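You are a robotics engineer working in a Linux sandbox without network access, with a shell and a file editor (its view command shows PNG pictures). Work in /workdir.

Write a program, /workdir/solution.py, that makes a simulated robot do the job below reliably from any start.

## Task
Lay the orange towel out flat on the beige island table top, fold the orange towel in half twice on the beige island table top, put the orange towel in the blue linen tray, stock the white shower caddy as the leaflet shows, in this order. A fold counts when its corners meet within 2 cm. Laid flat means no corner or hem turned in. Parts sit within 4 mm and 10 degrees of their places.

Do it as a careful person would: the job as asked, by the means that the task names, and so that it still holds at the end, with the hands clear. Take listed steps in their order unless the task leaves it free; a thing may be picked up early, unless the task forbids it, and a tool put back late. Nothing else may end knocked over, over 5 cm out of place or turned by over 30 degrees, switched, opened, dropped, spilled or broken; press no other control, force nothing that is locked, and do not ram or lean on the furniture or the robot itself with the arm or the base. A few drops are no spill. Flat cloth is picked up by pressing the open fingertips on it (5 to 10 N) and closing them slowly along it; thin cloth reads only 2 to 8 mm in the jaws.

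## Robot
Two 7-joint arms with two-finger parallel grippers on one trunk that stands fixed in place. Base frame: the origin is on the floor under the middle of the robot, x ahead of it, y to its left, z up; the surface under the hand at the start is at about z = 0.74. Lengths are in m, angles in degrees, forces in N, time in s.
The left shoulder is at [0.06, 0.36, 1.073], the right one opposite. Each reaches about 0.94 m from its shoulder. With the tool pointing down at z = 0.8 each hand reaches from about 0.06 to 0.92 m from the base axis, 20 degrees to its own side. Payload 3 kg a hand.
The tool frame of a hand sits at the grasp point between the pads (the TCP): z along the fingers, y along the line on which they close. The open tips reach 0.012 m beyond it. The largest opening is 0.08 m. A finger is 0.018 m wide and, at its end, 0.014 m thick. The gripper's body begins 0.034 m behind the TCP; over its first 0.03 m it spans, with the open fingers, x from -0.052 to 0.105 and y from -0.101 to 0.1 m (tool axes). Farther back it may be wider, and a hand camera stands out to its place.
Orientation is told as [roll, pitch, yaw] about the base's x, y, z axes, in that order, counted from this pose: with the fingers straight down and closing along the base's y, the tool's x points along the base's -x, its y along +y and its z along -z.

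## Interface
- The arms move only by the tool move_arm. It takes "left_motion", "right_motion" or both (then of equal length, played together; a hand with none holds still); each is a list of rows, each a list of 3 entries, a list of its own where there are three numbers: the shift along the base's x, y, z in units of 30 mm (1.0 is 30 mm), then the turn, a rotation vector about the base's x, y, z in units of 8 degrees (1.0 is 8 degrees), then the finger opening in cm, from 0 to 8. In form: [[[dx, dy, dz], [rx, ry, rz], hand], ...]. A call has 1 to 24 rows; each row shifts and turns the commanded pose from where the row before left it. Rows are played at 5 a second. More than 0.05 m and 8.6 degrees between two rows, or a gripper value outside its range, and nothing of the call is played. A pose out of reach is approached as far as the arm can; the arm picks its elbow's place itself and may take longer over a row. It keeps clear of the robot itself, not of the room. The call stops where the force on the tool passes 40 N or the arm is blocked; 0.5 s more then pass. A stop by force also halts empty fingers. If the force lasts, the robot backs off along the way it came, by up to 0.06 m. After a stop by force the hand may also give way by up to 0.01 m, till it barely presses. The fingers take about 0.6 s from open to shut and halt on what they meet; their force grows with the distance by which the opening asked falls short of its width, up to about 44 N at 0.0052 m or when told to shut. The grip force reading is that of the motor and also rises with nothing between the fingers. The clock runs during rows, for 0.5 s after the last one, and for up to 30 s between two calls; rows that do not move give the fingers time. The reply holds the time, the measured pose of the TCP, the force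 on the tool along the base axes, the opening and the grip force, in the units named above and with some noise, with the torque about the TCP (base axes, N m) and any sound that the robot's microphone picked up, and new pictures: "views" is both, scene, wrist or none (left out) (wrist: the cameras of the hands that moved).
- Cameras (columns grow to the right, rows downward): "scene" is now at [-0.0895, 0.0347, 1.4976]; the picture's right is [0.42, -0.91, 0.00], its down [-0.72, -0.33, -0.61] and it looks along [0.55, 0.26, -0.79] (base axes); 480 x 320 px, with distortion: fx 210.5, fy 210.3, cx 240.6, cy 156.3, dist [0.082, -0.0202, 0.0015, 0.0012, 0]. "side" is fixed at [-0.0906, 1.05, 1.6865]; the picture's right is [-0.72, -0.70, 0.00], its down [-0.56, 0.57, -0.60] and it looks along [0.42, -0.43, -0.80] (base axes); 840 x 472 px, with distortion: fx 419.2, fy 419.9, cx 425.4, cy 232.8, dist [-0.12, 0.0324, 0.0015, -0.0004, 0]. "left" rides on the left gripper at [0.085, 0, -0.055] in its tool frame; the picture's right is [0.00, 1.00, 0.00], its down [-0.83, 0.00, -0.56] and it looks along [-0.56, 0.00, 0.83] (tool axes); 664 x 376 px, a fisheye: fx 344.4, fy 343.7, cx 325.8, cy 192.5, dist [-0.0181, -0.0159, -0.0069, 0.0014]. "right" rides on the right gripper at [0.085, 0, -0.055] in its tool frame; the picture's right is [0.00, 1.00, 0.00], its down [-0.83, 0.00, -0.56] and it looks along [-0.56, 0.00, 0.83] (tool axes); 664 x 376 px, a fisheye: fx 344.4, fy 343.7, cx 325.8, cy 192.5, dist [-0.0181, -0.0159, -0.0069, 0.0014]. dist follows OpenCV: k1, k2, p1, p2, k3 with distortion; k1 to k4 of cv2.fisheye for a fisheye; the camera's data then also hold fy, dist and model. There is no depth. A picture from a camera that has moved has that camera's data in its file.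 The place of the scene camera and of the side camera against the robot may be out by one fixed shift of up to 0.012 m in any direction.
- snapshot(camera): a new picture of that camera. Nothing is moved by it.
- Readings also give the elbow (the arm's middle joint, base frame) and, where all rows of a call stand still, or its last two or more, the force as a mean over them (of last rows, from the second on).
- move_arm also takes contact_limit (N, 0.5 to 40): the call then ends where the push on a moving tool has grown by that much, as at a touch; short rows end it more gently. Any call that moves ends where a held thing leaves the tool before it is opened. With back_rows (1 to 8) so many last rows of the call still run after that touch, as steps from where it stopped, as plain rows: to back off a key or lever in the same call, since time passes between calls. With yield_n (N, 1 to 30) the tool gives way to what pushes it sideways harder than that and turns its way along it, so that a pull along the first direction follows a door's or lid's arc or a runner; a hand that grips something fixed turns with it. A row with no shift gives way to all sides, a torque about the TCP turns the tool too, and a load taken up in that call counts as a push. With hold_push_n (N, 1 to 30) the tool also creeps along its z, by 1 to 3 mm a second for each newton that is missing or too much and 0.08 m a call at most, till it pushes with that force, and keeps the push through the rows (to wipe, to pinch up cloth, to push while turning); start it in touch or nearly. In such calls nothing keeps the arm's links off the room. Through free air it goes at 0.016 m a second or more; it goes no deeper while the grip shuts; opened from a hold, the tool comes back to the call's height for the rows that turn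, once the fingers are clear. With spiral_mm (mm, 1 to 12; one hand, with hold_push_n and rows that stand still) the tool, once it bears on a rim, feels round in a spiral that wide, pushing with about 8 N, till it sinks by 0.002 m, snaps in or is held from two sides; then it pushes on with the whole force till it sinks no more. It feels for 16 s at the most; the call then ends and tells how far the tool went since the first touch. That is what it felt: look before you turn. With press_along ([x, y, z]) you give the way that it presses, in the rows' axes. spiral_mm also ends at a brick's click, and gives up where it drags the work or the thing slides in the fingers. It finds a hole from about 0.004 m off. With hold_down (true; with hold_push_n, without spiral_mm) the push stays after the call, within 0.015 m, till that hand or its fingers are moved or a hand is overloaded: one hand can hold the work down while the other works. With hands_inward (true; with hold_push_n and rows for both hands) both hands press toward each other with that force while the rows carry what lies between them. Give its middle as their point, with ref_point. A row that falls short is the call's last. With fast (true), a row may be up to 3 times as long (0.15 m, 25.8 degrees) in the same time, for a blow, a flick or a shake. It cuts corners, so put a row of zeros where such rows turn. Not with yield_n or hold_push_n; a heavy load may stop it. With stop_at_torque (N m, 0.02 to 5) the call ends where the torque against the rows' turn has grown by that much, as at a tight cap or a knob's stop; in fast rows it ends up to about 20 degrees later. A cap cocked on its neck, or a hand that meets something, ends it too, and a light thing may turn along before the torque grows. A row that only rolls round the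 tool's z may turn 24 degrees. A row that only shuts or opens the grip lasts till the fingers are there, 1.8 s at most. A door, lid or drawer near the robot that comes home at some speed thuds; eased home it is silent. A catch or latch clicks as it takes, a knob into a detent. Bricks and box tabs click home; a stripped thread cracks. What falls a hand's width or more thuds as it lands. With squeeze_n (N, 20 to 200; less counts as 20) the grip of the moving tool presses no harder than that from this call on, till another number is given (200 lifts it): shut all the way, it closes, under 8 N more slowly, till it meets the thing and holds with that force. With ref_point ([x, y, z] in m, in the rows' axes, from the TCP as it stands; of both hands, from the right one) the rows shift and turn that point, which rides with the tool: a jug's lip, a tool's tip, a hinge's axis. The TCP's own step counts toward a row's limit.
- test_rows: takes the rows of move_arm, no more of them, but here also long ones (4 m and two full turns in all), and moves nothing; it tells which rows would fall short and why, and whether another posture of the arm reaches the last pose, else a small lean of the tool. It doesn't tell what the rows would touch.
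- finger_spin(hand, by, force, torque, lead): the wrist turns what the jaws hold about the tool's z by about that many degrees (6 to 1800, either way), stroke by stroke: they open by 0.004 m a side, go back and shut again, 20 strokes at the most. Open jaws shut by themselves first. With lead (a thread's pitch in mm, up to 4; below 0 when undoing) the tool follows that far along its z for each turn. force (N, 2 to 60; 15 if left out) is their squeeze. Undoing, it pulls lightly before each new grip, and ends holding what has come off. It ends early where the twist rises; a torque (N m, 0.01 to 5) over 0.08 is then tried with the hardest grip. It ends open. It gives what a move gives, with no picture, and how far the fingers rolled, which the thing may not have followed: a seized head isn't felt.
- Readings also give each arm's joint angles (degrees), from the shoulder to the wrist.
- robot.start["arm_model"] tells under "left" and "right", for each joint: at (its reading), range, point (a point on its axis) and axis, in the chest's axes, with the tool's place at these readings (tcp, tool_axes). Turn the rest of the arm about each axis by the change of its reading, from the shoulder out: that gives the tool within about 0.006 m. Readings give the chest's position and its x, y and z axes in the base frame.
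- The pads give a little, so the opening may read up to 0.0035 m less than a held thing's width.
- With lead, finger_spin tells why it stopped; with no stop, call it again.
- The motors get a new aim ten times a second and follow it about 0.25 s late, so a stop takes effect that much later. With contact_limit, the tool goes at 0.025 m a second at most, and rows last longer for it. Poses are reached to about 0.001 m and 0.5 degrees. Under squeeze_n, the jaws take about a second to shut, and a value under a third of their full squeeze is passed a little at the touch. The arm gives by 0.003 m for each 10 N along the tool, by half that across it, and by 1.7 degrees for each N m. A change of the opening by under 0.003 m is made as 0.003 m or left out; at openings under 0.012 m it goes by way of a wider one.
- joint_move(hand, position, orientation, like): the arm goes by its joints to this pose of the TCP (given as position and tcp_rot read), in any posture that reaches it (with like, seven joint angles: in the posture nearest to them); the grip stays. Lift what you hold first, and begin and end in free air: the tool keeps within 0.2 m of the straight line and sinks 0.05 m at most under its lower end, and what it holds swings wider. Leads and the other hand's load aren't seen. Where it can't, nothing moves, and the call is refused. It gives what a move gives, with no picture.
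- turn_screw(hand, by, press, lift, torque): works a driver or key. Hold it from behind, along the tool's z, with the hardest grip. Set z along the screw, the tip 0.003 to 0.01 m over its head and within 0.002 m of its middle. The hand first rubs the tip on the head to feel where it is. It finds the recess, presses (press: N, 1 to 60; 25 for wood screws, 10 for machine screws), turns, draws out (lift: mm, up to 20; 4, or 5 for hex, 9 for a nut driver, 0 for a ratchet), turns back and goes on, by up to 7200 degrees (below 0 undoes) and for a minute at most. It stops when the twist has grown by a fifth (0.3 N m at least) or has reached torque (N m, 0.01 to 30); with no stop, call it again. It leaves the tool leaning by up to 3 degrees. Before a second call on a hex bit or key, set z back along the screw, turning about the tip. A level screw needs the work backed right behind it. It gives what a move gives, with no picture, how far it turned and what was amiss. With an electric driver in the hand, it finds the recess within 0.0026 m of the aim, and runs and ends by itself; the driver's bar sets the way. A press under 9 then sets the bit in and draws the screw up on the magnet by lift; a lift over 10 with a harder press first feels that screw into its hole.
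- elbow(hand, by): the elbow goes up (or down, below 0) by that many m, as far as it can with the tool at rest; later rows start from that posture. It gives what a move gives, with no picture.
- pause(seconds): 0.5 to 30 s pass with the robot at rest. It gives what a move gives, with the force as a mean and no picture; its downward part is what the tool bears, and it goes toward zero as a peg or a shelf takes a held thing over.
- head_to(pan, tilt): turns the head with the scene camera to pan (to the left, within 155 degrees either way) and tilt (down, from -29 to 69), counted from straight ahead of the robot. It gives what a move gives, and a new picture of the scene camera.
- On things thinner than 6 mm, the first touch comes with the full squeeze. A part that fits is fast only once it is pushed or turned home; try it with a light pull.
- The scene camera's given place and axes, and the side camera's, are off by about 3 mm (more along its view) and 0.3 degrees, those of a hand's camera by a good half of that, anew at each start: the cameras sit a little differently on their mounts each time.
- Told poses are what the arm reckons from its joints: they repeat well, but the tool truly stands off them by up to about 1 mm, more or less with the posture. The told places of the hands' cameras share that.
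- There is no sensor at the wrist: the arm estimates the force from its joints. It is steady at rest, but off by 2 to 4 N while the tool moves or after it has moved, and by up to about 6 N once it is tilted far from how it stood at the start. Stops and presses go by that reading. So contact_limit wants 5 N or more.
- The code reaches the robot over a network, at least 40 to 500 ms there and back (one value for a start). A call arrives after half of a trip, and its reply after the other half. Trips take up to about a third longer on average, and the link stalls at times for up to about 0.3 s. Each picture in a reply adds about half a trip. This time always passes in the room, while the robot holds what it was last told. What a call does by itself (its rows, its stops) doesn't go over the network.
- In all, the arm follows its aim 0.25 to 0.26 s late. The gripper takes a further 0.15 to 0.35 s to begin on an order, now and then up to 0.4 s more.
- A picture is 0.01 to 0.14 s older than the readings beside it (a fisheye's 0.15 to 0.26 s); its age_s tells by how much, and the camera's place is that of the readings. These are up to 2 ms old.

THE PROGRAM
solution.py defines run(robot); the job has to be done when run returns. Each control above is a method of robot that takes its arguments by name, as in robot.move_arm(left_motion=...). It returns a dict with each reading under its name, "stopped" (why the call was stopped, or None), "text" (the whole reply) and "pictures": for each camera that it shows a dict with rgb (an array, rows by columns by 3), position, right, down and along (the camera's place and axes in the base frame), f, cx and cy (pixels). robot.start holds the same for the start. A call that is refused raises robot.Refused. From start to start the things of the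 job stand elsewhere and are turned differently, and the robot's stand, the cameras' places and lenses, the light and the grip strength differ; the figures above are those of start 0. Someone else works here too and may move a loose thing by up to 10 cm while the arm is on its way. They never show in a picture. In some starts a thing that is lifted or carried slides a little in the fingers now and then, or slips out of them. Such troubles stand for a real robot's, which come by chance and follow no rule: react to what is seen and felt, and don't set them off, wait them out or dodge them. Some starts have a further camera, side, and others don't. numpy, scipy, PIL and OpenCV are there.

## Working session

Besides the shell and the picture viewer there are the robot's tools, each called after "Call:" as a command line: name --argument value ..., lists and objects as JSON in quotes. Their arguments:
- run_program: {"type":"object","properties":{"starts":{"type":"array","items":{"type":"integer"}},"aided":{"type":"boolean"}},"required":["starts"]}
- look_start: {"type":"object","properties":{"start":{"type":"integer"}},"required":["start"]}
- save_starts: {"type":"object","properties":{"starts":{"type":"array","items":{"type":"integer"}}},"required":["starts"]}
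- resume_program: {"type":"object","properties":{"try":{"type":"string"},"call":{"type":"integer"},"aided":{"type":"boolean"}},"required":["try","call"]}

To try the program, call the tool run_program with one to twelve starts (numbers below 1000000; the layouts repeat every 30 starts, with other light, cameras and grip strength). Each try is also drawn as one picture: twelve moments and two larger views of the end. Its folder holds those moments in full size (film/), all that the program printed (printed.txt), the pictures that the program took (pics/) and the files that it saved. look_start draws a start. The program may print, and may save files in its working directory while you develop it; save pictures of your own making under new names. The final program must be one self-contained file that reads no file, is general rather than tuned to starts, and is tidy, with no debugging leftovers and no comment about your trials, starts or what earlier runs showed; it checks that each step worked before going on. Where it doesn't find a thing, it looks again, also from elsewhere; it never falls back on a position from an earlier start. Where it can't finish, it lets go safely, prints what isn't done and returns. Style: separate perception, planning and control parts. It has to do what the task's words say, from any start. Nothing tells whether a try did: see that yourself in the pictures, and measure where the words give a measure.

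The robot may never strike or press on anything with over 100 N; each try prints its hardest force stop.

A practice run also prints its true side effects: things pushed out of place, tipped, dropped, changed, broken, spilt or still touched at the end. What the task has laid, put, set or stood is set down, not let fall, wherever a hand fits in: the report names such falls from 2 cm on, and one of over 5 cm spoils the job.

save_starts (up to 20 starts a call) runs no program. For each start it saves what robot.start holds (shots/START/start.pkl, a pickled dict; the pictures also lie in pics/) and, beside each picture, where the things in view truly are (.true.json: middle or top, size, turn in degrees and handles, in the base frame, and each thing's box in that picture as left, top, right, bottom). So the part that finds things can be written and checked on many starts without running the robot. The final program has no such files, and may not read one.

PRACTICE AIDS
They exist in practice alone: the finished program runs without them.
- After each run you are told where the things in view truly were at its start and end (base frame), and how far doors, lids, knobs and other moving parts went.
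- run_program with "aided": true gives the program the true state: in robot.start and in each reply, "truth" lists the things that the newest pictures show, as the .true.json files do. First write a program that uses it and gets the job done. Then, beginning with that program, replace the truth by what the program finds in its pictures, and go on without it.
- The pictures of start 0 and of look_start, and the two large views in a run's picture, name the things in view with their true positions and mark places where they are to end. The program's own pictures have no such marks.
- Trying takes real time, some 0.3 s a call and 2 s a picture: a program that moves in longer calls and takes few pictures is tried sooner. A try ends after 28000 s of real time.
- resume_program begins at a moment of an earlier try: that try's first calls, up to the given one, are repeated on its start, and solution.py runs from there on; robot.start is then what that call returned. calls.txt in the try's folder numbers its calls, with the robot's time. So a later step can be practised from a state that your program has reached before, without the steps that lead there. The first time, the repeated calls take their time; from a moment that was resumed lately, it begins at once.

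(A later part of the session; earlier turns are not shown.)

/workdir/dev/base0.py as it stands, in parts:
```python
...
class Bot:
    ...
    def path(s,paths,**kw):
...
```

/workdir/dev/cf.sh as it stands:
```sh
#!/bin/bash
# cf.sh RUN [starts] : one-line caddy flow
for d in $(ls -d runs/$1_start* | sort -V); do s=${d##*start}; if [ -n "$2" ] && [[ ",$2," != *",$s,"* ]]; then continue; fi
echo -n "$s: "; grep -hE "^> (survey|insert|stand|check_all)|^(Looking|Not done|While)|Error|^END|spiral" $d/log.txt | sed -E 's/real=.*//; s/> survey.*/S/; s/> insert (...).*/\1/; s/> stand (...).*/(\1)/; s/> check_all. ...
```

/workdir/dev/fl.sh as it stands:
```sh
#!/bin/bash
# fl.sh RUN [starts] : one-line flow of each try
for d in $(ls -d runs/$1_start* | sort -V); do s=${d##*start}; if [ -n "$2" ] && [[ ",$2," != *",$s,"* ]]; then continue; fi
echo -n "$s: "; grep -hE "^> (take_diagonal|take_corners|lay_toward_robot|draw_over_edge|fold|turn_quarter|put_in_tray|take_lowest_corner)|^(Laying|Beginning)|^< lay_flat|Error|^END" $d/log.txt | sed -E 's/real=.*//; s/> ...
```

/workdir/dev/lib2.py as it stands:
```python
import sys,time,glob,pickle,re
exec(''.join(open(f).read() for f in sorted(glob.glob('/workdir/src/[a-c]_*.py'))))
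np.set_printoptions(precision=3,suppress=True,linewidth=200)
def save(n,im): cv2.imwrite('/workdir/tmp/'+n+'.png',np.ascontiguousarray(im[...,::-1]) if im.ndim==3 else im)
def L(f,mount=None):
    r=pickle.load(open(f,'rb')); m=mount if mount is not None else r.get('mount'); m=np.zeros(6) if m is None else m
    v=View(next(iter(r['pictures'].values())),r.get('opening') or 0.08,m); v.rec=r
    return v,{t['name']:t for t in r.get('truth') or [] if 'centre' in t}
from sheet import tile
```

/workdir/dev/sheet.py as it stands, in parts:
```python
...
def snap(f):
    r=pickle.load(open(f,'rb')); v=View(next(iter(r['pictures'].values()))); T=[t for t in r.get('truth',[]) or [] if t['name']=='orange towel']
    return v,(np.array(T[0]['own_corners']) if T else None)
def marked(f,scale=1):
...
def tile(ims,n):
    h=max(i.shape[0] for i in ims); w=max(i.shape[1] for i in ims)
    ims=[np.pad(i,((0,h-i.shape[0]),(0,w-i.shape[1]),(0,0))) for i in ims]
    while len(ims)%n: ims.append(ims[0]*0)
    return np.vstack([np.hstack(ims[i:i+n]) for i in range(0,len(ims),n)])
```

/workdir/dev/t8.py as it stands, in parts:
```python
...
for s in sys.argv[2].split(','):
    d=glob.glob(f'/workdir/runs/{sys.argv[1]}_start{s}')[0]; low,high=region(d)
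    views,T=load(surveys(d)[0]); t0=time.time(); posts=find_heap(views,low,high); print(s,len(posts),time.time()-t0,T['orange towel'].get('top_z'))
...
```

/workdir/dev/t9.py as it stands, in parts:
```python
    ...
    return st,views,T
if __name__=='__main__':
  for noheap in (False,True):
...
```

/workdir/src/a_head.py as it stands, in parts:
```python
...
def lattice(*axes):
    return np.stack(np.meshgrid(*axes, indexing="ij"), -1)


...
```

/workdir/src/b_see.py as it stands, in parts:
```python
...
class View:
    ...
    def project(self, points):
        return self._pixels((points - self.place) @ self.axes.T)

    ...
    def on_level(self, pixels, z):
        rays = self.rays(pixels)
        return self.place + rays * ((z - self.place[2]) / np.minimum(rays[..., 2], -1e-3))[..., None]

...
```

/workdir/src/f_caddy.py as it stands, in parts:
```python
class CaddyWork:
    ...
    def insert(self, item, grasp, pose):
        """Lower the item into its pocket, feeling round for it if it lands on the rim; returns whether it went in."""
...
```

Call:
run_program --starts '[197,199,209,180,203,193,184,189,190,195,200,201]' --aided true

```text
start 197: the program ran to its end; ended at 839 s after 463 calls; force stops 0; side effects: none; picture: runs/044_start197/film.png
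truly, at the start (base frame, m): orange towel middle [0.575, 0.354, 0.763], its own corners [[0.566, 0.32, 0.742], [0.693, 0.255, 0.752], [0.686, 0.3, 0.773], [0.448, 0.368, 0.743]], 24% lying open; beige island table top top [0.724, 0.485, 0.74], turned -90.0 degrees; blue linen tray top [0.54, 0.015, 0.744], turned -90.0 degrees; green shampoo bottle middle [0.491, 0.639, 0.797], turned 99.0 degrees; blue shower gel bottle middle [0.479, 0.882, 0.758], turned 2.0 degrees; orange lotion bottle middle [0.508, 0.726, 0.797], turned 114.0 degrees; purple deodorant bottle middle [0.402, 0.516, 0.755], turned -178.0 degrees; pink soap bar middle [0.42, 0.786, 0.773], turned -10.0 degrees; yellow nail brush middle [0.397, 0.693, 0.773], turned -67.0 degrees; shower stock board middle [0.525, 0.685, 0.745], turned -90.0 degrees; blue linen tray middle [0.54, 0.015, 0.757], turned -90.0 degrees; white shower caddy middle [0.611, 0.7, 0.767], turned -90.0 degrees
truly, at the end (base frame, m): orange towel middle [0.538, 0.008, 0.756], its own corners [[0.655, -0.057, 0.756], [0.656, -0.055, 0.75], [0.647, -0.049, 0.747], [0.661, -0.026, 0.767]], 27% lying open; beige island table top top [0.724, 0.485, 0.74], turned -90.0 degrees; blue linen tray top [0.54, 0.015, 0.744], turned -90.0 degrees; green shampoo bottle middle [0.635, 0.762, 0.803], turned 99.0 degrees; blue shower gel bottle middle [0.633, 0.7, 0.803], turned 77.0 degrees; orange lotion bottle middle [0.633, 0.639, 0.803], turned 114.0 degrees; purple deodorant bottle middle [0.584, 0.7, 0.793], turned -130.0 degrees; pink soap bar middle [0.584, 0.759, 0.779], turned -90.0 degrees; yellow nail brush middle [0.583, 0.643, 0.779], turned -90.0 degrees; blue linen tray middle [0.54, 0.015, 0.757], turned -90.0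 degrees; shower stock board middle [0.525, 0.685, 0.745], turned -90.0 degrees; white shower caddy middle [0.611, 0.7, 0.767], turned -90.0 degrees

start 199: the program ran to its end; ended at 826 s after 426 calls; force stops 0; side effects: none; picture: runs/044_start199/film.png
truly, at the start (base frame, m): orange towel middle [0.525, 0.355, 0.763], its own corners [[0.516, 0.32, 0.742], [0.643, 0.256, 0.752], [0.635, 0.3, 0.773], [0.398, 0.368, 0.743]], 24% lying open; beige island table top top [0.674, 0.485, 0.74], turned -90.0 degrees; blue linen tray top [0.49, 0.015, 0.744], turned -90.0 degrees; green shampoo bottle middle [0.475, 0.614, 0.797], turned -62.0 degrees; blue shower gel bottle middle [0.463, 0.886, 0.757], turned 0.0 degrees; orange lotion bottle middle [0.344, 0.76, 0.797], turned -110.0 degrees; purple deodorant bottle middle [0.495, 0.518, 0.755], turned -180.0 degrees; pink soap bar middle [0.384, 0.591, 0.773], turned -101.0 degrees; yellow nail brush middle [0.306, 0.6, 0.769], turned 3.0 degrees; blue linen tray middle [0.49, 0.015, 0.757], turned -90.0 degrees; shower stock board middle [0.475, 0.685, 0.745], turned -90.0 degrees
truly, at the end (base frame, m): orange towel middle [0.485, 0.022, 0.758], its own corners [[0.535, -0.042, 0.747], [0.607, -0.021, 0.756], [0.59, -0.056, 0.753], [0.599, -0.048, 0.749]], 25% lying open; beige island table top top [0.674, 0.485, 0.74], turned -90.0 degrees; blue linen tray top [0.49, 0.015, 0.744], turned -90.0 degrees; green shampoo bottle middle [0.584, 0.762, 0.803], turned -62.0 degrees; blue shower gel bottle middle [0.583, 0.7, 0.803], turned -62.0 degrees; orange lotion bottle middle [0.583, 0.639, 0.803], turned -107.0 degrees; purple deodorant bottle middle [0.533, 0.699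, 0.793], turned 85.0 degrees; pink soap bar middle [0.533, 0.758, 0.779], turned -89.0 degrees; yellow nail brush middle [0.533, 0.643, 0.779], turned -90.0 degrees; shower stock board middle [0.475, 0.685, 0.745], turned -90.0 degrees; white shower caddy middle [0.56, 0.7, 0.767], turned -90.0 degrees; blue linen tray middle [0.49, 0.015, 0.757], turned -90.0 degrees; teal work t-shirt middle [0.711, 0.944, 0.786], its own corners (two of the hem, then the upper outer ends) [[0.754, 1.043, 0.742], [0.735, 1.01, 0.741], [0.671, 1.041, 0.77], [0.685, 1.04, 0.744]], the middle of its top edge [0.689, 0.885, 0.819], 12% lying open
truly, parts that move: bathroom cleaner trigger turns from 0 (shut) to 20 (open) degrees: -0 at the start, -0 to -0 on the way, -0 at the end

start 209: the program ran to its end; ended at 518 s after 265 calls; force stops 0; side effects: sc towel is still touched; picture: runs/044_start209/film.png
truly, at the start (base frame, m): orange towel middle [0.675, 0.005, 0.763], its own corners [[0.666, -0.03, 0.742], [0.793, -0.094, 0.752], [0.786, -0.05, 0.773], [0.548, 0.018, 0.743]], 24% lying open; beige island table top top [0.824, 0.135, 0.74], turned -90.0 degrees; blue linen tray top [0.64, -0.335, 0.744], turned -90.0 degrees; green shampoo bottle middle [0.571, 0.209, 0.797], turned 139.0 degrees; blue shower gel bottle middle [0.632, 0.22, 0.797], turned 169.0 degrees; orange lotion bottle middle [0.566, 0.339, 0.797], turned 54.0 degrees; purple deodorant bottle middle [0.62, 0.298, 0.787], turned 8.0 degrees; pink soap bar middle [0.548, 0.451, 0.773], turned -99.0 degrees; yellow nail brush middle [0.439, 0.277, 0.75], turned -87.0 degrees; shower stock board middle [0.625, 0.335, 0.745], turned -90.0 degrees; white shower caddy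 middle [0.711, 0.35, 0.767], turned -90.0 degrees; blue linen tray middle [0.64, -0.335, 0.757], turned -90.0 degrees
truly, at the end (base frame, m): orange towel middle [0.731, -0.06, 1.004], its own corners [[0.694, -0.131, 0.826], [0.734, -0.332, 1.028], [0.754, 0.104, 0.92], [0.728, 0.158, 1.187]], 27% lying open; beige island table top top [0.824, 0.135, 0.74], turned -90.0 degrees; blue linen tray top [0.64, -0.335, 0.744], turned -90.0 degrees; green shampoo bottle middle [0.571, 0.209, 0.797], turned 139.0 degrees; blue shower gel bottle middle [0.632, 0.22, 0.797], turned 169.0 degrees; orange lotion bottle middle [0.566, 0.339, 0.797], turned 54.0 degrees; purple deodorant bottle middle [0.62, 0.298, 0.787], turned 8.0 degrees; pink soap bar middle [0.548, 0.451, 0.773], turned -99.0 degrees; yellow nail brush middle [0.439, 0.277, 0.75], turned -87.0 degrees; blue linen tray middle [0.64, -0.335, 0.757], turned -90.0 degrees
truly, parts that move: bathroom cleaner trigger turns from 0 (shut) to 20 (open) degrees: -0 at the start, -0 to -0 on the way, -0 at the end

start 180: the program ran to its end; ended at 582 s after 362 calls; force stops 0; side effects: none; picture: runs/044_start180/film.png
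truly, at the start (base frame, m): orange towel middle [0.525, 0.354, 0.763], its own corners [[0.516, 0.32, 0.742], [0.643, 0.255, 0.752], [0.636, 0.3, 0.773], [0.398, 0.368, 0.743]], 24% lying open; beige island table top top [0.674, 0.485, 0.74], turned -90.0 degrees; blue linen tray top [0.49, 0.015, 0.744], turned -90.0 degrees; green shampoo bottle middle [0.498, 0.566, 0.797], turned -45.0 degrees; blue shower gel bottle middle [0.416, 0.884, 0.757], turned -179.0 degrees; orange lotion bottle middle [0.384, 0.648, 0.797], turned -7.0 degrees; purple deodorant bottle middle [0.331, 0.735, 0.787], turned 111.0 degrees; pink soap bar middle [0.354, 0.837, 0.769], turned -70.0 degrees; yellow nail brush middle [0.326, 0.61, 0.773], turned -104.0 degrees; blue linen tray middle [0.49, 0.015, 0.757], turned -90.0 degrees
truly, at the end (base frame, m): orange towel middle [0.485, 0.017, 0.758], its own corners [[0.536, -0.028, 0.747], [0.598, -0.038, 0.759], [0.589, -0.059, 0.749], [0.597, -0.052, 0.749]], 25% lying open; beige island table top top [0.674, 0.485, 0.74], turned -90.0 degrees; blue linen tray top [0.49, 0.015, 0.744], turned -90.0 degrees; green shampoo bottle middle [0.584, 0.762, 0.803], turned -44.0 degrees; blue shower gel bottle middle [0.584, 0.701, 0.803], turned -16.0 degrees; orange lotion bottle middle [0.585, 0.637, 0.803], turned -6.0 degrees; purple deodorant bottle middle [0.533, 0.701, 0.793], turned 105.0 degrees; pink soap bar middle [0.534, 0.758, 0.779], turned 90.0 degrees; yellow nail brush middle [0.534, 0.642, 0.779], turned 90.0 degrees; shower stock board middle [0.475, 0.685, 0.745], turned -90.0 degrees; blue linen tray middle [0.49, 0.015, 0.757], turned -90.0 degrees; white shower caddy middle [0.561, 0.7, 0.767], turned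 -90.0 degrees

start 203: the program ran to its end; ended at 586 s after 289 calls; force stops 0; side effects: sc towel is still touched; picture: runs/044_start203/film.png
truly, at the start (base frame, m): orange towel middle [0.625, 0.304, 0.763], its own corners [[0.616, 0.27, 0.742], [0.743, 0.205, 0.752], [0.736, 0.25, 0.773], [0.498, 0.318, 0.743]], 24% lying open; beige island table top top [0.774, 0.435, 0.74], turned -90.0 degrees; blue linen tray top [0.59, -0.035, 0.744], turned -90.0 degrees; green shampoo bottle middle [0.444, 0.447, 0.758], turned 0.0 degrees; blue shower gel bottle middle [0.55, 0.696, 0.797], turned 58.0 degrees; orange lotion bottle middle [0.455, 0.684, 0.797], turned -27.0 degrees; purple deodorant bottle middle [0.452, 0.62, 0.787], turned -118.0 degrees; pink soap bar middle [0.518, 0.794, 0.751], turned 7.0 degrees; yellow nail brush middle [0.437, 0.753, 0.773], turned 157.0 degrees; blue linen tray middle [0.59, -0.035, 0.757], turned -90.0 degrees; shower stock board middle [0.575, 0.635, 0.745], turned -90.0 degrees; white shower caddy middle [0.661, 0.65, 0.767], turned -90.0 degrees
truly, at the end (base frame, m): orange towel middle [0.324, 0.262, 1.069], its own corners [[0.308, 0.328, 0.88], [0.32, 0.385, 0.844], [0.376, 0.371, 1.276], [0.349, 0.114, 1.272]], 10% lying open; beige island table top top [0.774, 0.435, 0.74], turned -90.0 degrees; blue linen tray top [0.59, -0.035, 0.744], turned -90.0 degrees; green shampoo bottle middle [0.472, 0.921, 0.758], turned 60.0 degrees; blue shower gel bottle middle [0.55, 0.696, 0.797], turned 58.0 degrees; orange lotion bottle middle [0.455, 0.684, 0.797], turned -27.0 degrees; purple deodorant bottle middle [0.452, 0.62, 0.787], turned -118.0 degrees; pink soap bar middle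 [0.518, 0.794, 0.751], turned 7.0 degrees; yellow nail brush middle [0.437, 0.753, 0.773], turned 157.0 degrees
truly, parts that move: bathroom cleaner trigger turns from 0 (shut) to 20 (open) degrees: -0 at the start, -0 to -0 on the way, -0 at the end

start 193: the program ran to its end; ended at 687 s after 439 calls; force stops 0; side effects: none; picture: runs/044_start193/film.png
truly, at the start (base frame, m): orange towel middle [0.525, 0.404, 0.763], its own corners [[0.516, 0.37, 0.742], [0.643, 0.305, 0.752], [0.636, 0.35, 0.773], [0.398, 0.418, 0.743]], 24% lying open; beige island table top top [0.674, 0.535, 0.74], turned -90.0 degrees; blue linen tray top [0.49, 0.065, 0.744], turned -90.0 degrees; green shampoo bottle middle [0.38, 0.793, 0.797], turned 38.0 degrees; blue shower gel bottle middle [0.402, 0.856, 0.797], turned -54.0 degrees; orange lotion bottle middle [0.432, 0.663, 0.797], turned 37.0 degrees; purple deodorant bottle middle [0.425, 0.564, 0.755], turned 8.0 degrees; pink soap bar middle [0.507, 0.613, 0.773], turned -29.0 degrees; yellow nail brush middle [0.345, 0.717, 0.773], turned 58.0 degrees; blue linen tray middle [0.49, 0.065, 0.757], turned -90.0 degrees
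truly, at the end (base frame, m): orange towel middle [0.489, 0.061, 0.757], its own corners [[0.575, 0.012, 0.747], [0.606, 0.028, 0.756], [0.595, -0.008, 0.76], [0.601, -0.006, 0.752]], 26% lying open; beige island table top top [0.674, 0.535, 0.74], turned -90.0 degrees; blue linen tray top [0.49, 0.065, 0.744], turned -90.0 degrees; green shampoo bottle middle [0.584, 0.812, 0.803], turned 40.0 degrees; blue shower gel bottle middle [0.585, 0.75, 0.803], turned -50.0 degrees; orange lotion bottle middle [0.585, 0.688, 0.803], turned 35.0 degrees; purple deodorant bottle middle [0.534, 0.751, 0.793], turned -44.0 degrees; pink soap bar middle [0.533, 0.808, 0.779], turned -90.0 degrees; yellow nail brush middle [0.533, 0.693, 0.779], turned -90.0 degrees; blue linen tray middle [0.49, 0.065, 0.757], turned -90.0 degrees; shower stock board middle [0.475, 0.735, 0.745], turned -90.0 degrees; white shower caddy middle [0.561, 0.75, 0.767], turned -90.0 degrees

start 184: the program ran to its end; ended at 500 s after 309 calls; force stops 0; side effects: none; picture: runs/044_start184/film.png
truly, at the start (base frame, m): orange towel middle [0.525, 0.404, 0.763], its own corners [[0.516, 0.37, 0.742], [0.643, 0.305, 0.752], [0.636, 0.35, 0.773], [0.398, 0.418, 0.743]], 24% lying open; beige island table top top [0.674, 0.535, 0.74], turned -90.0 degrees; blue linen tray top [0.49, 0.065, 0.744], turned -90.0 degrees; green shampoo bottle middle [0.462, 0.766, 0.797], turned 119.0 degrees; blue shower gel bottle middle [0.435, 0.852, 0.797], turned -100.0 degrees; orange lotion bottle middle [0.336, 0.657, 0.797], turned -77.0 degrees; purple deodorant bottle middle [0.5, 0.616, 0.787], turned 29.0 degrees; pink soap bar middle [0.44, 0.675, 0.773], turned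 -173.0 degrees; yellow nail brush middle [0.35, 0.744, 0.773], turned -84.0 degrees; blue linen tray middle [0.49, 0.065, 0.757], turned -90.0 degrees; shower stock board middle [0.475, 0.735, 0.745], turned -90.0 degrees
truly, at the end (base frame, m): orange towel middle [0.482, 0.06, 0.758], its own corners [[0.552, 0.005, 0.747], [0.591, 0.021, 0.762], [0.583, -0.008, 0.763], [0.568, -0.006, 0.747]], 26% lying open; beige island table top top [0.674, 0.535, 0.74], turned -90.0 degrees; blue linen tray top [0.49, 0.065, 0.744], turned -90.0 degrees; green shampoo bottle middle [0.584, 0.812, 0.803], turned 123.0 degrees; blue shower gel bottle middle [0.584, 0.75, 0.803], turned -100.0 degrees; orange lotion bottle middle [0.583, 0.689, 0.803], turned -76.0 degrees; purple deodorant bottle middle [0.535, 0.751, 0.793], turned 27.0 degrees; pink soap bar middle [0.533, 0.809, 0.779], turned -90.0 degrees; yellow nail brush middle [0.533, 0.693, 0.779], turned 90.0 degrees; blue linen tray middle [0.49, 0.065, 0.757], turned -90.0 degrees; shower stock board middle [0.475, 0.735, 0.745], turned -90.0 degrees; white shower caddy middle [0.561, 0.75, 0.767], turned -90.0 degrees

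start 189: the program ran to its end; ended at 509 s after 239 calls; force stops 0; side effects: none; picture: runs/044_start189/film.png
truly, at the start (base frame, m): orange towel middle [0.525, 0.354, 0.763], its own corners [[0.516, 0.32, 0.742], [0.643, 0.255, 0.752], [0.636, 0.3, 0.773], [0.398, 0.368, 0.743]], 24% lying open; beige island table top top [0.674, 0.485, 0.74], turned -90.0 degrees; blue linen tray top [0.49, 0.015, 0.744], turned -90.0 degrees; green shampoo bottle middle [0.402, 0.56, 0.797], turned -127.0 degrees; blue shower gel bottle middle [0.458, 0.748, 0.797], turned -146.0 degrees; orange lotion bottle middle [0.524, 0.557, 0.797], turned 98.0 degrees; purple deodorant bottle middle [0.43, 0.685, 0.787], turned 18.0 degrees; pink soap bar middle [0.367, 0.8, 0.773], turned -93.0 degrees; yellow nail brush middle [0.379, 0.633, 0.773], turned -162.0 degrees; blue linen tray middle [0.49, 0.015, 0.757], turned -90.0 degrees; shower stock board middle [0.475, 0.685, 0.745], turned -90.0 degrees
truly, at the end (base frame, m): orange towel middle [0.456, 0.295, 0.739], its own corners [[0.272, 0.141, 0.693], [0.276, 0.438, 0.688], [0.683, 0.442, 0.748], [0.684, 0.154, 0.745]], 86% lying open; beige island table top top [0.674, 0.485, 0.74], turned -90.0 degrees; blue linen tray top [0.49, 0.015, 0.744], turned -90.0 degrees; green shampoo bottle middle [0.402, 0.56, 0.797], turned -127.0 degrees; blue shower gel bottle middle [0.458, 0.748, 0.797], turned -146.0 degrees; orange lotion bottle middle [0.524, 0.557, 0.797], turned 98.0 degrees; purple deodorant bottle middle [0.43, 0.685, 0.787], turned 18.0 degrees; pink soap bar middle [0.367, 0.8, 0.773], turned -93.0 degrees; yellow nail brush middle [0.379, 0.633, 0.773], turned -162.0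 degrees; blue linen tray middle [0.49, 0.015, 0.757], turned -90.0 degrees; caddy leaflet middle [0.894, 0.496, 0.873], turned -101.0 degrees; white shower caddy middle [0.561, 0.7, 0.767], turned -90.0 degrees; shower stock board middle [0.475, 0.685, 0.745], turned -90.0 degrees

start 190: the program ran to its end; ended at 518 s after 258 calls; force stops 0; side effects: sc towel is still touched; picture: runs/044_start190/film.png
truly, at the start (base frame, m): orange towel middle [0.625, 0.305, 0.763], its own corners [[0.616, 0.27, 0.742], [0.743, 0.206, 0.752], [0.735, 0.25, 0.773], [0.498, 0.318, 0.743]], 24% lying open; beige island table top top [0.774, 0.435, 0.74], turned -90.0 degrees; blue linen tray top [0.59, -0.035, 0.744], turned -90.0 degrees; green shampoo bottle middle [0.628, 0.509, 0.797], turned 13.0 degrees; blue shower gel bottle middle [0.527, 0.764, 0.797], turned 76.0 degrees; orange lotion bottle middle [0.475, 0.615, 0.797], turned 151.0 degrees; purple deodorant bottle middle [0.535, 0.553, 0.787], turned 34.0 degrees; pink soap bar middle [0.451, 0.717, 0.773], turned -15.0 degrees; yellow nail brush middle [0.427, 0.548, 0.773], turned -139.0 degrees; shower stock board middle [0.575, 0.635, 0.745], turned -90.0 degrees; white shower caddy middle [0.661, 0.65, 0.767], turned -90.0 degrees; blue linen tray middle [0.59, -0.035, 0.757], turned -90.0 degrees
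truly, at the end (base frame, m): orange towel middle [0.539, 0.222, 0.758], its own corners [[0.525, -0.049, 0.812], [0.703, 0.131, 0.752], [0.482, 0.453, 0.744], [0.596, 0.38, 0.744]], 41% lying open; beige island table top top [0.774, 0.435, 0.74], turned -90.0 degrees; blue linen tray top [0.59, -0.035, 0.744], turned -90.0 degrees; green shampoo bottle middle [0.628, 0.509, 0.797], turned 13.0 degrees; blue shower gel bottle middle [0.527, 0.764, 0.797], turned 76.0 degrees; orange lotion bottle middle [0.475, 0.615, 0.797], turned 151.0 degrees; purple deodorant bottle middle [0.535, 0.553, 0.787], turned 34.0 degrees; pink soap bar middle [0.451, 0.717, 0.773], turned -15.0 degrees; yellow nail brush middle [0.427, 0.548, 0.773], turned -139.0 degrees; blue linen tray middle [0.59, -0.035, 0.757], turned -90.0 degrees

start 195: the program ran to its end; ended at 510 s after 284 calls; force stops 0; side effects: sc towel is still touched; picture: runs/044_start195/film.png
truly, at the start (base frame, m): orange towel middle [0.525, 0.354, 0.763], its own corners [[0.516, 0.32, 0.742], [0.643, 0.255, 0.752], [0.636, 0.3, 0.773], [0.398, 0.368, 0.743]], 24% lying open; beige island table top top [0.674, 0.485, 0.74], turned -90.0 degrees; blue linen tray top [0.49, 0.015, 0.744], turned -90.0 degrees; green shampoo bottle middle [0.431, 0.609, 0.797], turned -112.0 degrees; blue shower gel bottle middle [0.441, 0.811, 0.797], turned 52.0 degrees; orange lotion bottle middle [0.445, 0.72, 0.797], turned -118.0 degrees; purple deodorant bottle middle [0.537, 0.564, 0.787], turned 123.0 degrees; pink soap bar middle [0.334, 0.787, 0.773], turned 175.0 degrees; yellow nail brush middle [0.365, 0.673, 0.773], turned -90.0 degrees; blue linen tray middle [0.49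, 0.015, 0.757], turned -90.0 degrees; shower stock board middle [0.475, 0.685, 0.745], turned -90.0 degrees; white shower caddy middle [0.561, 0.7, 0.767], turned -90.0 degrees
truly, at the end (base frame, m): orange towel middle [0.218, 0.309, 1.081], its own corners [[0.23, 0.163, 1.268], [0.268, 0.436, 1.252], [0.228, 0.429, 0.836], [0.254, 0.182, 0.881]], 11% lying open; beige island table top top [0.674, 0.485, 0.74], turned -90.0 degrees; blue linen tray top [0.49, 0.013, 0.744], turned -90.0 degrees; green shampoo bottle middle [0.431, 0.609, 0.797], turned -112.0 degrees; blue shower gel bottle middle [0.441, 0.811, 0.797], turned 52.0 degrees; orange lotion bottle middle [0.445, 0.72, 0.797], turned -118.0 degrees; purple deodorant bottle middle [0.537, 0.564, 0.787], turned 123.0 degrees; pink soap bar middle [0.334, 0.787, 0.773], turned 175.0 degrees; yellow nail brush middle [0.365, 0.673, 0.773], turned -90.0 degrees

start 200: the program ran to its end; ended at 597 s after 314 calls; force stops 0; side effects: none; picture: runs/044_start200/film.png
truly, at the start (base frame, m): orange towel middle [0.575, 0.304, 0.763], its own corners [[0.566, 0.27, 0.742], [0.693, 0.205, 0.752], [0.686, 0.25, 0.773], [0.448, 0.318, 0.743]], 24% lying open; beige island table top top [0.724, 0.435, 0.74], turned -90.0 degrees; blue linen tray top [0.54, -0.035, 0.744], turned -90.0 degrees; green shampoo bottle middle [0.463, 0.539, 0.797], turned 169.0 degrees; blue shower gel bottle middle [0.429, 0.683, 0.797], turned 109.0 degrees; orange lotion bottle middle [0.524, 0.545, 0.797], turned -7.0 degrees; purple deodorant bottle middle [0.449, 0.621, 0.787], turned 4.0 degrees; pink soap bar middle [0.379, 0.756, 0.773], turned 137.0 degrees; yellow nail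 brush middle [0.378, 0.605, 0.773], turned -34.0 degrees; blue linen tray middle [0.54, -0.035, 0.757], turned -90.0 degrees; shower stock board middle [0.525, 0.635, 0.745], turned -90.0 degrees; white shower caddy middle [0.611, 0.65, 0.767], turned -90.0 degrees
truly, at the end (base frame, m): orange towel middle [0.523, -0.041, 0.758], its own corners [[0.549, -0.093, 0.747], [0.648, -0.082, 0.754], [0.633, -0.108, 0.75], [0.638, -0.083, 0.747]], 25% lying open; beige island table top top [0.724, 0.435, 0.74], turned -90.0 degrees; blue linen tray top [0.54, -0.035, 0.744], turned -90.0 degrees; green shampoo bottle middle [0.634, 0.712, 0.803], turned 165.0 degrees; blue shower gel bottle middle [0.633, 0.651, 0.803], turned 106.0 degrees; orange lotion bottle middle [0.634, 0.587, 0.803], turned -6.0 degrees; purple deodorant bottle middle [0.585, 0.65, 0.793], turned 3.0 degrees; pink soap bar middle [0.583, 0.708, 0.779], turned 90.0 degrees; yellow nail brush middle [0.583, 0.593, 0.779], turned -90.0 degrees; blue linen tray middle [0.54, -0.035, 0.757], turned -90.0 degrees; shower stock board middle [0.525, 0.635, 0.745], turned -90.0 degrees; white shower caddy middle [0.611, 0.65, 0.767], turned -90.0 degrees
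truly, parts that move: bathroom cleaner trigger turns from 0 (shut) to 20 (open) degrees: -0 at the start, -0 to -0 on the way, -0 at the end

start 201: the program ran to its end; ended at 644 s after 379 calls; force stops 0; side effects: none; picture: runs/044_start201/film.png
truly, at the start (base frame, m): orange towel middle [0.575, 0.254, 0.763], its own corners [[0.566, 0.22, 0.742], [0.693, 0.155, 0.752], [0.686, 0.2, 0.773], [0.448, 0.268, 0.743]], 24% lying open; beige island table top top [0.724, 0.385, 0.74], turned -90.0 degrees; blue linen tray top [0.54, -0.085, 0.744], turned -90.0 degrees; green shampoo bottle middle [0.503, 0.531, 0.797], turned -172.0 degrees; blue shower gel bottle middle [0.477, 0.648, 0.797], turned 158.0 degrees; orange lotion bottle middle [0.495, 0.588, 0.797], turned -90.0 degrees; purple deodorant bottle middle [0.431, 0.592, 0.787], turned -25.0 degrees; pink soap bar middle [0.425, 0.511, 0.773], turned 10.0 degrees; yellow nail brush middle [0.485, 0.734, 0.769], turned 55.0 degrees; shower stock board middle [0.525, 0.585, 0.745], turned -90.0 degrees; blue linen tray middle [0.54, -0.085, 0.757], turned -90.0 degrees; white shower caddy middle [0.611, 0.6, 0.767], turned -90.0 degrees
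truly, at the end (base frame, m): orange towel middle [0.536, -0.089, 0.756], its own corners [[0.607, -0.137, 0.747], [0.658, -0.132, 0.765], [0.647, -0.161, 0.75], [0.653, -0.151, 0.747]], 27% lying open; beige island table top top [0.724, 0.385, 0.74], turned -90.0 degrees; blue linen tray top [0.54, -0.085, 0.744], turned -90.0 degrees; green shampoo bottle middle [0.633, 0.661, 0.803], turned -173.0 degrees; blue shower gel bottle middle [0.634, 0.599, 0.803], turned 157.0 degrees; orange lotion bottle middle [0.634, 0.537, 0.803], turned -93.0 degrees; purple deodorant bottle middle [0.583, 0.6, 0.793], turned -23.0 degrees; pink soap bar middle [0.583, 0.657, 0.779], turned 90.0 degrees; yellow nail brush middle [0.583, 0.543, 0.779], turned 91.0 degrees; blue linen tray middle [0.54, -0.085, 0.757], turned -90.0 degrees; shower stock board middle [0.525, 0.585, 0.745], turned -90.0 degrees; white shower caddy middle [0.611, 0.6, 0.767], turned -90.0 degrees
```

```bash
cd /workdir; dev/fl.sh 044; echo; dev/cf.sh 044 180,184,193,197,199,200,201; python dev/folds.py 044; cat dev/ms.py dev/folds.py
```

```text
180: DIAG low draw FLAT FOLD turn FOLD TRAY END 582.3  
184: DIAG low draw FLAT FOLD turn FOLD TRAY END 499.7  
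189: DIAG low draw corners trail corners draw corners trail corners draw corners trail corners draw     if SPY[0].last['time'] > LIMIT[0]: raise RuntimeError('enough') RuntimeError: enough END 509.3  
190: DIAG low draw DIAG low [the right hand lost what it held] DIAG low draw corners trail [the right hand lost what it held] DIAG low low     if SPY[0].last['time'] > LIMIT[0]: raise RuntimeError('enough') RuntimeError: enough END 518.3  
193: DIAG low draw FLAT FOLD turn FOLD TRAY END 687.3  
195: DIAG low draw corners trail corners [the right hand lost what it held] DIAG low draw DIAG low [the corner next to the held one does not show] DIAG low low draw     if SPY[0].last['time'] > LIMIT[0]: raise RuntimeError('enough') RuntimeError: enough END 509.5  
197: DIAG low draw [the right hand lost what it held] DIAG low draw FLAT FOLD turn FOLD TRAY END 838.9  
199: DIAG low draw FLAT FOLD turn FOLD TRAY     if SPY[0].last['time'] > LIMIT[0]: raise RuntimeError('enough') RuntimeError: enough END 824.8  
200: DIAG low draw FLAT FOLD turn FOLD TRAY END 596.8  
201: DIAG low draw DIAG low draw FLAT FOLD turn FOLD TRAY END 643.6  
203: DIAG low draw FLAT FOLD turn FOLD TRAY [the layers do not meet: the towel measures [0.223 0.165] m] DIAG low [the corner next to the held one does not show] DIAG low draw     if SPY[0].last['time'] > LIMIT[0]: raise RuntimeError('enough') RuntimeError: enough END 585.8  
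209: DIAG low [the hands do not hold the two ends of a diagonal] DIAG low low low draw corners trail DIAG low draw DIAG low     if SPY[0].last['time'] > LIMIT[0]: raise RuntimeError('enough') RuntimeError: enough END 517.6  

180: S S gre (blu) blu ora pur pin ~spiral pin ~spiral pin ~spiral pin ~spiral pin ~spiral pin yel S END 582.3  
184: S S gre blu ora pur pin yel S END 499.7  
193: S (pin) (pur) S S gre blu ora (pur) (pur) pur [the left hand lost what it held] S pin yel S END 687.3  
197: S (pur) S S gre (pur) [the blue shower gel bottle is not where it was] S (blu) blu ora pur pin yel S END 838.9  
199: S (pur) S S gre (blu) blu ora (pur) pur pin yel S [the yellow nail brush is not to be seen] S [the hand has no room to take the item] S     if SPY[0].last['time'] > LIMIT[0]: raise RuntimeError('enough') RuntimeError: enough END 824.8  
200: S S gre blu ora pur pin yel S END 596.8  
201: S S gre blu ora pur pin yel S END 643.6  
180 fold 3d [6. 8.] 2d [3. 4.] 0.771 Rect(yaw=0 size=[235 285] ext=[242 294] gaps=[3 1  5 2] bulge=9 
180 turn 3d [6. 8.] 2d [3. 4.] 0.753 Rect(yaw=-8 size=[291 235] ext=[295 242] gaps=[6 3 4 0] bulge=5 
180 fold2 3d [ 7. 10. 16. 22. 22. 22.] 2d [ 5.  8.  9. 12. 17. 20.] 0.782 Rect(yaw=-5 size=[153 232] ext=[161  242] gaps=[ 4  5 12 13] bulge=10 
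180 put_ 3d [11. 17. 25. 61. 64. 66.] 2d [11. 14. 23. 61. 63. 66.] 0.793 Rect(yaw=-0 size=[222 152 ] ext=[233 157] gaps=[12 10  3  22] bulge=20 
184 fold 3d [6. 6.] 2d [1. 3.] 0.767 Rect(yaw=0 size=[235 287 ] ext=[244 296] gaps=[3 0  6 3] bulge=10 
184 turn 3d [6. 6.] 2d [1. 4.] 0.753 Rect(yaw=-9 size=[291  234] ext=[294  243] gaps=[6 2 2 0] bulge=7 
184 fold2 3d [15. 21. 26. 27. 29. 38.] 2d [15. 17. 26. 27. 28. 37.] 0.776 Rect(yaw=-1 size=[155 244] ext=[164 254] gaps=[ 3  2 18 15] bulge=14 
184 put_ 3d [19. 22. 30. 37. 39. 45.] 2d [15. 19. 30. 34. 35. 42.] 0.788 Rect(yaw=4 size=[228 154] ext=[233 157] gaps=[ 6 12  4 12] bulge=11 
193 fold 3d [5. 7.] 2d [2. 5.] 0.771 Rect(yaw=0 size=[235 288] ext=[241 298] gaps=[1 3  3 2] bulge=7 
193 turn 3d [5. 7.] 2d [1. 5.] 0.754 Rect(yaw=-7 size=[291 235] ext=[297 244] gaps=[4 2 4 1] bulge=6 
193 fold2 3d [ 8. 12. 18. 28. 35. 37.] 2d [ 6. 10. 13. 24. 34. 37.] 0.777 Rect(yaw=-2 size=[156  241] ext=[163 249] gaps=[ 9  3 11  6] bulge=7 
193 put_ 3d [10. 31. 32. 35. 36. 38.] 2d [ 6. 28. 32. 34. 35. 38.] 0.78 Rect(yaw=3 size=[229 153] ext=[236 157] gaps=[7 7  3  7 ] bulge=6 
197 fold 3d [ 6. 10.] 2d [3. 3.] 0.767 Rect(yaw=0 size=[236 286] ext=[246 298] gaps=[3 0 7 4] bulge=11 
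197 turn 3d [ 6. 10.] 2d [2. 3.] 0.754 Rect(yaw=-8 size=[292 235] ext=[299  243] gaps=[4 3 5 2 ] bulge=6 
197 fold2 3d [ 8. 10. 16. 31. 35. 37.] 2d [ 3. 10. 12. 24. 32. 33.] 0.775 Rect(yaw=-0 size=[159 242] ext=[162 252] gaps=[8 7 6 6] bulge=7 
197 put_ 3d [ 6. 11. 14. 33. 34. 34.] 2d [ 2. 11. 11. 27. 29. 32.] 0.78 Rect(yaw=7 size=[235 156 ] ext=[241 162] gaps=[5 8 1 4] bulge=7 
199 fold 3d [6. 6.] 2d [2. 3.] 0.77 Rect(yaw=1 size=[235 289] ext=[243 298] gaps=[3 1 5 1] bulge=8 
199 turn 3d [5. 6.] 2d [2. 4.] 0.753 Rect(yaw=-7 size=[291 235] ext=[294 242] gaps=[5 2 3 0] bulge=6 
199 fold2 3d [ 9. 13. 21. 21. 30. 36.] 2d [ 9. 11. 18. 19. 29. 36.] 0.776 Rect(yaw=-4 size=[154 242] ext=[162 248] gaps=[ 9  4 10  9] bulge=8 
199 put_ 3d [13. 29. 39. 57. 64. 76.] 2d [12. 28. 39. 57. 64. 75.] 0.786 Rect(yaw=-3 size=[223 153] ext=[239 158] gaps=[ 7  7  11  4] bulge=11 
200 fold 3d [6. 7.] 2d [4. 4.] 0.769 Rect(yaw=1 size=[235 292] ext=[243 302] gaps=[4  3 5 1] bulge=6 
200 turn 3d [6. 7.] 2d [3. 4.] 0.752 Rect(yaw=-7 size=[291 235] ext=[294 243 ] gaps=[4 1 2  0] bulge=6 
200 fold2 3d [13. 15. 18. 21. 26. 27.] 2d [ 6. 15. 16. 20. 25. 26.] 0.779 Rect(yaw=-5 size=[155  242] ext=[166 245] gaps=[ 5  2 16 15] bulge=11 
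200 put_ 3d [ 12.  26.  30.  85.  90. 100.] 2d [ 10.  25.  30.  85.  90. 100.] 0.783 Rect(yaw=8 size=[225 154] ext=[235  162] gaps=[ 4 14 29  5] bulge=20 
201 fold 3d [6. 7.] 2d [3. 4.] 0.782 Rect(yaw=-0 size=[235 281] ext=[239 292] gaps=[4 2 7 2 ] bulge=7 
201 turn 3d [6. 7.] 2d [3. 4.] 0.78 Rect(yaw=-9 size=[290 235] ext=[295 241] gaps=[6 2 5 7] bulge=8 
201 fold2 3d [11. 12. 20. 22. 28. 33.] 2d [11. 11. 15. 18. 25. 32.] 0.778 Rect(yaw=-3 size=[157 242] ext=[162 249] gaps=[ 6  4 15  7] bulge=11 
201 put_ 3d [12. 27. 34. 47. 48. 54.] 2d [12. 20. 31. 47. 48. 51.] 0.777 Rect(yaw=2 size=[235 158] ext=[243 164] gaps=[ 5 10  4  6] bulge=8 
203 fold 3d [6. 6.] 2d [2. 4.] 0.762 Rect(yaw=0 size=[234 288] ext=[245 296] gaps=[1 0 5 2] bulge=9 
203 turn 3d [6. 7.] 2d [3. 4.] 0.754 Rect(yaw=-8 size=[291 234] ext=[295 243] gaps=[6 2 5 0] bulge=7 
203 fold2 3d [12. 13. 19. 19. 23. 29.] 2d [ 9. 13. 14. 15. 22. 29.] 0.777 Rect(yaw=-3 size=[156 241] ext=[159 246] gaps=[ 4  2 16 10 ] bulge=11 
203 put_ 3d [27. 28. 59. 67. 85. 89.] 2d [27. 28. 59. 67. 85. 89.] 0.792  the layers do not meet: the towel measures [0 0] m
import sys,re; sys.path.insert(0,'/workdir/dev')
from sheet import *
# ms.py RUN starts(or all) tagglob[,..] ncols W [top]
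pre=sys.argv[1]; which=sys.argv[2]; tags=sys.argv[3].split(','); n=int(sys.argv[4]); W=int(sys.argv[5]); TOP=len(sys.argv)>6
ims=[]
for d in sorted(glob.glob(f'/workdir/runs/{pre}*'),key=lambda d:int(d.split('start')[1])):
    s=d.split('start')[1]
    if which!='all' and s not in which.split(','): continue
    m=re.search(r'edge=([-\d.]+) lane=([-\d.]+)',open(d+'/log.txt').read()); o=[float(m.group(1))-0.282,float(m.group(2))-0.30] if m else [0,0]
    for tag in tags:
        t,_,sl=tag.partition('@'); fs=sorted(glob.glob(d+f'/snap*{t}.pkl'))
        if sl: fs=eval(f'fs[{sl}]')
        for f in fs:
            if TOP: im=top(f,0.24+o[0],0.82+o[0],-0.12*(sys.argv[6]=='w')+0.06*(sys.argv[6]!='w')+o[1],0.54+o[1],0.48/W)
            else:
                im=marked(f)[::-1,::-1]; im=cv2.resize(im,(W,int(W*im.shape[0]/im.shape[1])),interpolation=cv2.INTER_AREA)
            im=np.ascontiguousarray(im); cv2.putText(im,s+' '+f.split('snap_')[-1][:-4],(4,16),0,0.5,(255,0,0),2); ims.append(im)
save('a',tile(ims,n))
import sys,glob,re,pickle,numpy as np
np.set_printoptions(precision=0,suppress=True,linewidth=200)
for d in sorted(glob.glob(f'/workdir/runs/{sys.argv[1]}_*'),key=lambda d:int(d.split('start')[1])):
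    L=open(d+'/log.txt').read().split('\n'); cur=None; tr=None
    for l in L:
        m=re.match(r'> (fold|turn_quarter|put_in_tray)',l)
        if m: cur=m.group(1)[:4]+('2' if 'layers=2' in l else '')
        m=re.search(r'snap \w+ \w+ (\[\[.*\]\]) ([\d.]+) ([\d.]+)',l)
        if m: tr=np.array(eval(m.group(1)))*1000; top=m.group(3)
        if re.match(r'[<!] measure',l) and cur:
            D=np.linalg.norm(tr[:,None]-tr,axis=2); H=np.linalg.norm((tr[:,None]-tr)[...,:2],axis=2)
            iu=np.triu_indices(4,1); k=2 if cur in('fold','turn') else 6
            print(d.split('start')[1],cur,'3d',np.sort(D[iu])[:k],'2d',np.sort(H[iu])[:k],top,re.sub(r'mid=\[.*?\] |whole.*|\.\d+','',l)[10:130])
```

```bash
cd /workdir; cat dev/sheet.py; cat > dev/zm.py <<'E'
import sys,re; sys.path.insert(0,'/workdir/dev')
from lib2 import *
# zm.py RUN starts 'idx list of look snaps (python slice)' ncols [half size m] : top views centred on the towel, with true corners
def topview(f,half=0.17,W=330,z=0.755):
    v,T=L(f); t=T.get('orange towel'); c=np.array(t['centre']); g=np.linspace(half,-half,W); P=lattice(c[0]+g,c[1]+g,[z])[:,:,0]
    uv=v.project(P).astype(np.float32); im=cv2.remap(v.rgb,uv[...,0],uv[...,1],cv2.INTER_CUBIC)
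    for k,p in enumerate(t['own_corners']):
        q=v.on_level(v.project(np.array(p)),z); u=((c[1]+half-q[1])/(2*half)*W,(c[0]+half-q[0])/(2*half)*W); cv2.circle(im,tuple(map(int,u)),3,[(255,0,0),(0,200,0),(0,0,255),(0,0,0)][k],-1)
    cv2.putText(im,f.split('start')[1].replace('/snap_',' ')[:-4],(4,14),0,0.45,(0,0,255),1); return im
if __name__=='__main__':
  ims=[]
  for s in sys.argv[2].split(','):
    d=glob.glob(f'/workdir/runs/{sys.argv[1]}_start{s}')[0]; log=open(d+'/log.txt').read().split('\n'); fs=[]; last=None
    for l in log:
        m=re.match(r'\s+(\d+) snap \w+ look',l)
        if m: last=glob.glob(d+f'/snap_{int(m[1]):03d}_*')[0]
        if re.match(r'[<!] measure',l): fs.append(last)
    ims+=[topview(f,float(sys.argv[5]) if len(sys.argv)>5 else 0.17) for f in eval(f'fs[{sys.argv[3]}]')]
  save('a',tile(ims,int(sys.argv[4])))
E
python dev/zm.py 044 180,184,193,197,199,200,201,203 2:4 4
```

```text
import sys,glob,pickle,numpy as np,cv2
sys.path.insert(0,'/workdir/dev')
from cam import *
def snap(f):
    r=pickle.load(open(f,'rb')); v=View(next(iter(r['pictures'].values()))); T=[t for t in r.get('truth',[]) or [] if t['name']=='orange towel']
    return v,(np.array(T[0]['own_corners']) if T else None)
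def marked(f,scale=1):
    v,c=snap(f); im=cv2.resize(v.rgb,None,fx=scale,fy=scale,interpolation=cv2.INTER_CUBIC)
    if c is not None:
        for i,p in enumerate(v.project(c)*scale): cv2.circle(im,tuple(int(a) for a in p),6,(0,0,255),1); cv2.putText(im,str(i),(int(p[0])+6,int(p[1])),0,0.4,(0,0,255))
    return im
def top(f,x0=0.25,x1=0.85,y0=0.1,y1=0.58,res=0.0012,z=0.745):
    v,c=snap(f); im=v.ortho(x0,x1,y0,y1,z,res)
    if c is not None:
        for i,q in enumerate(v.on_plane(v.project(c),z)):
            p=(int((y1-q[1])/res),int((x1-q[0])/res)); cv2.circle(im,p,8,(0,0,255),1); cv2.putText(im,str(i),(p[0]+8,p[1]),0,0.4,(0,0,255))
    return im
def tile(ims,n):
    h=max(i.shape[0] for i in ims); w=max(i.shape[1] for i in ims)
    ims=[np.pad(i,((0,h-i.shape[0]),(0,w-i.shape[1]),(0,0))) for i in ims]
    while len(ims)%n: ims.append(ims[0]*0)
    return np.vstack([np.hstack(ims[i:i+n]) for i in range(0,len(ims),n)])
```

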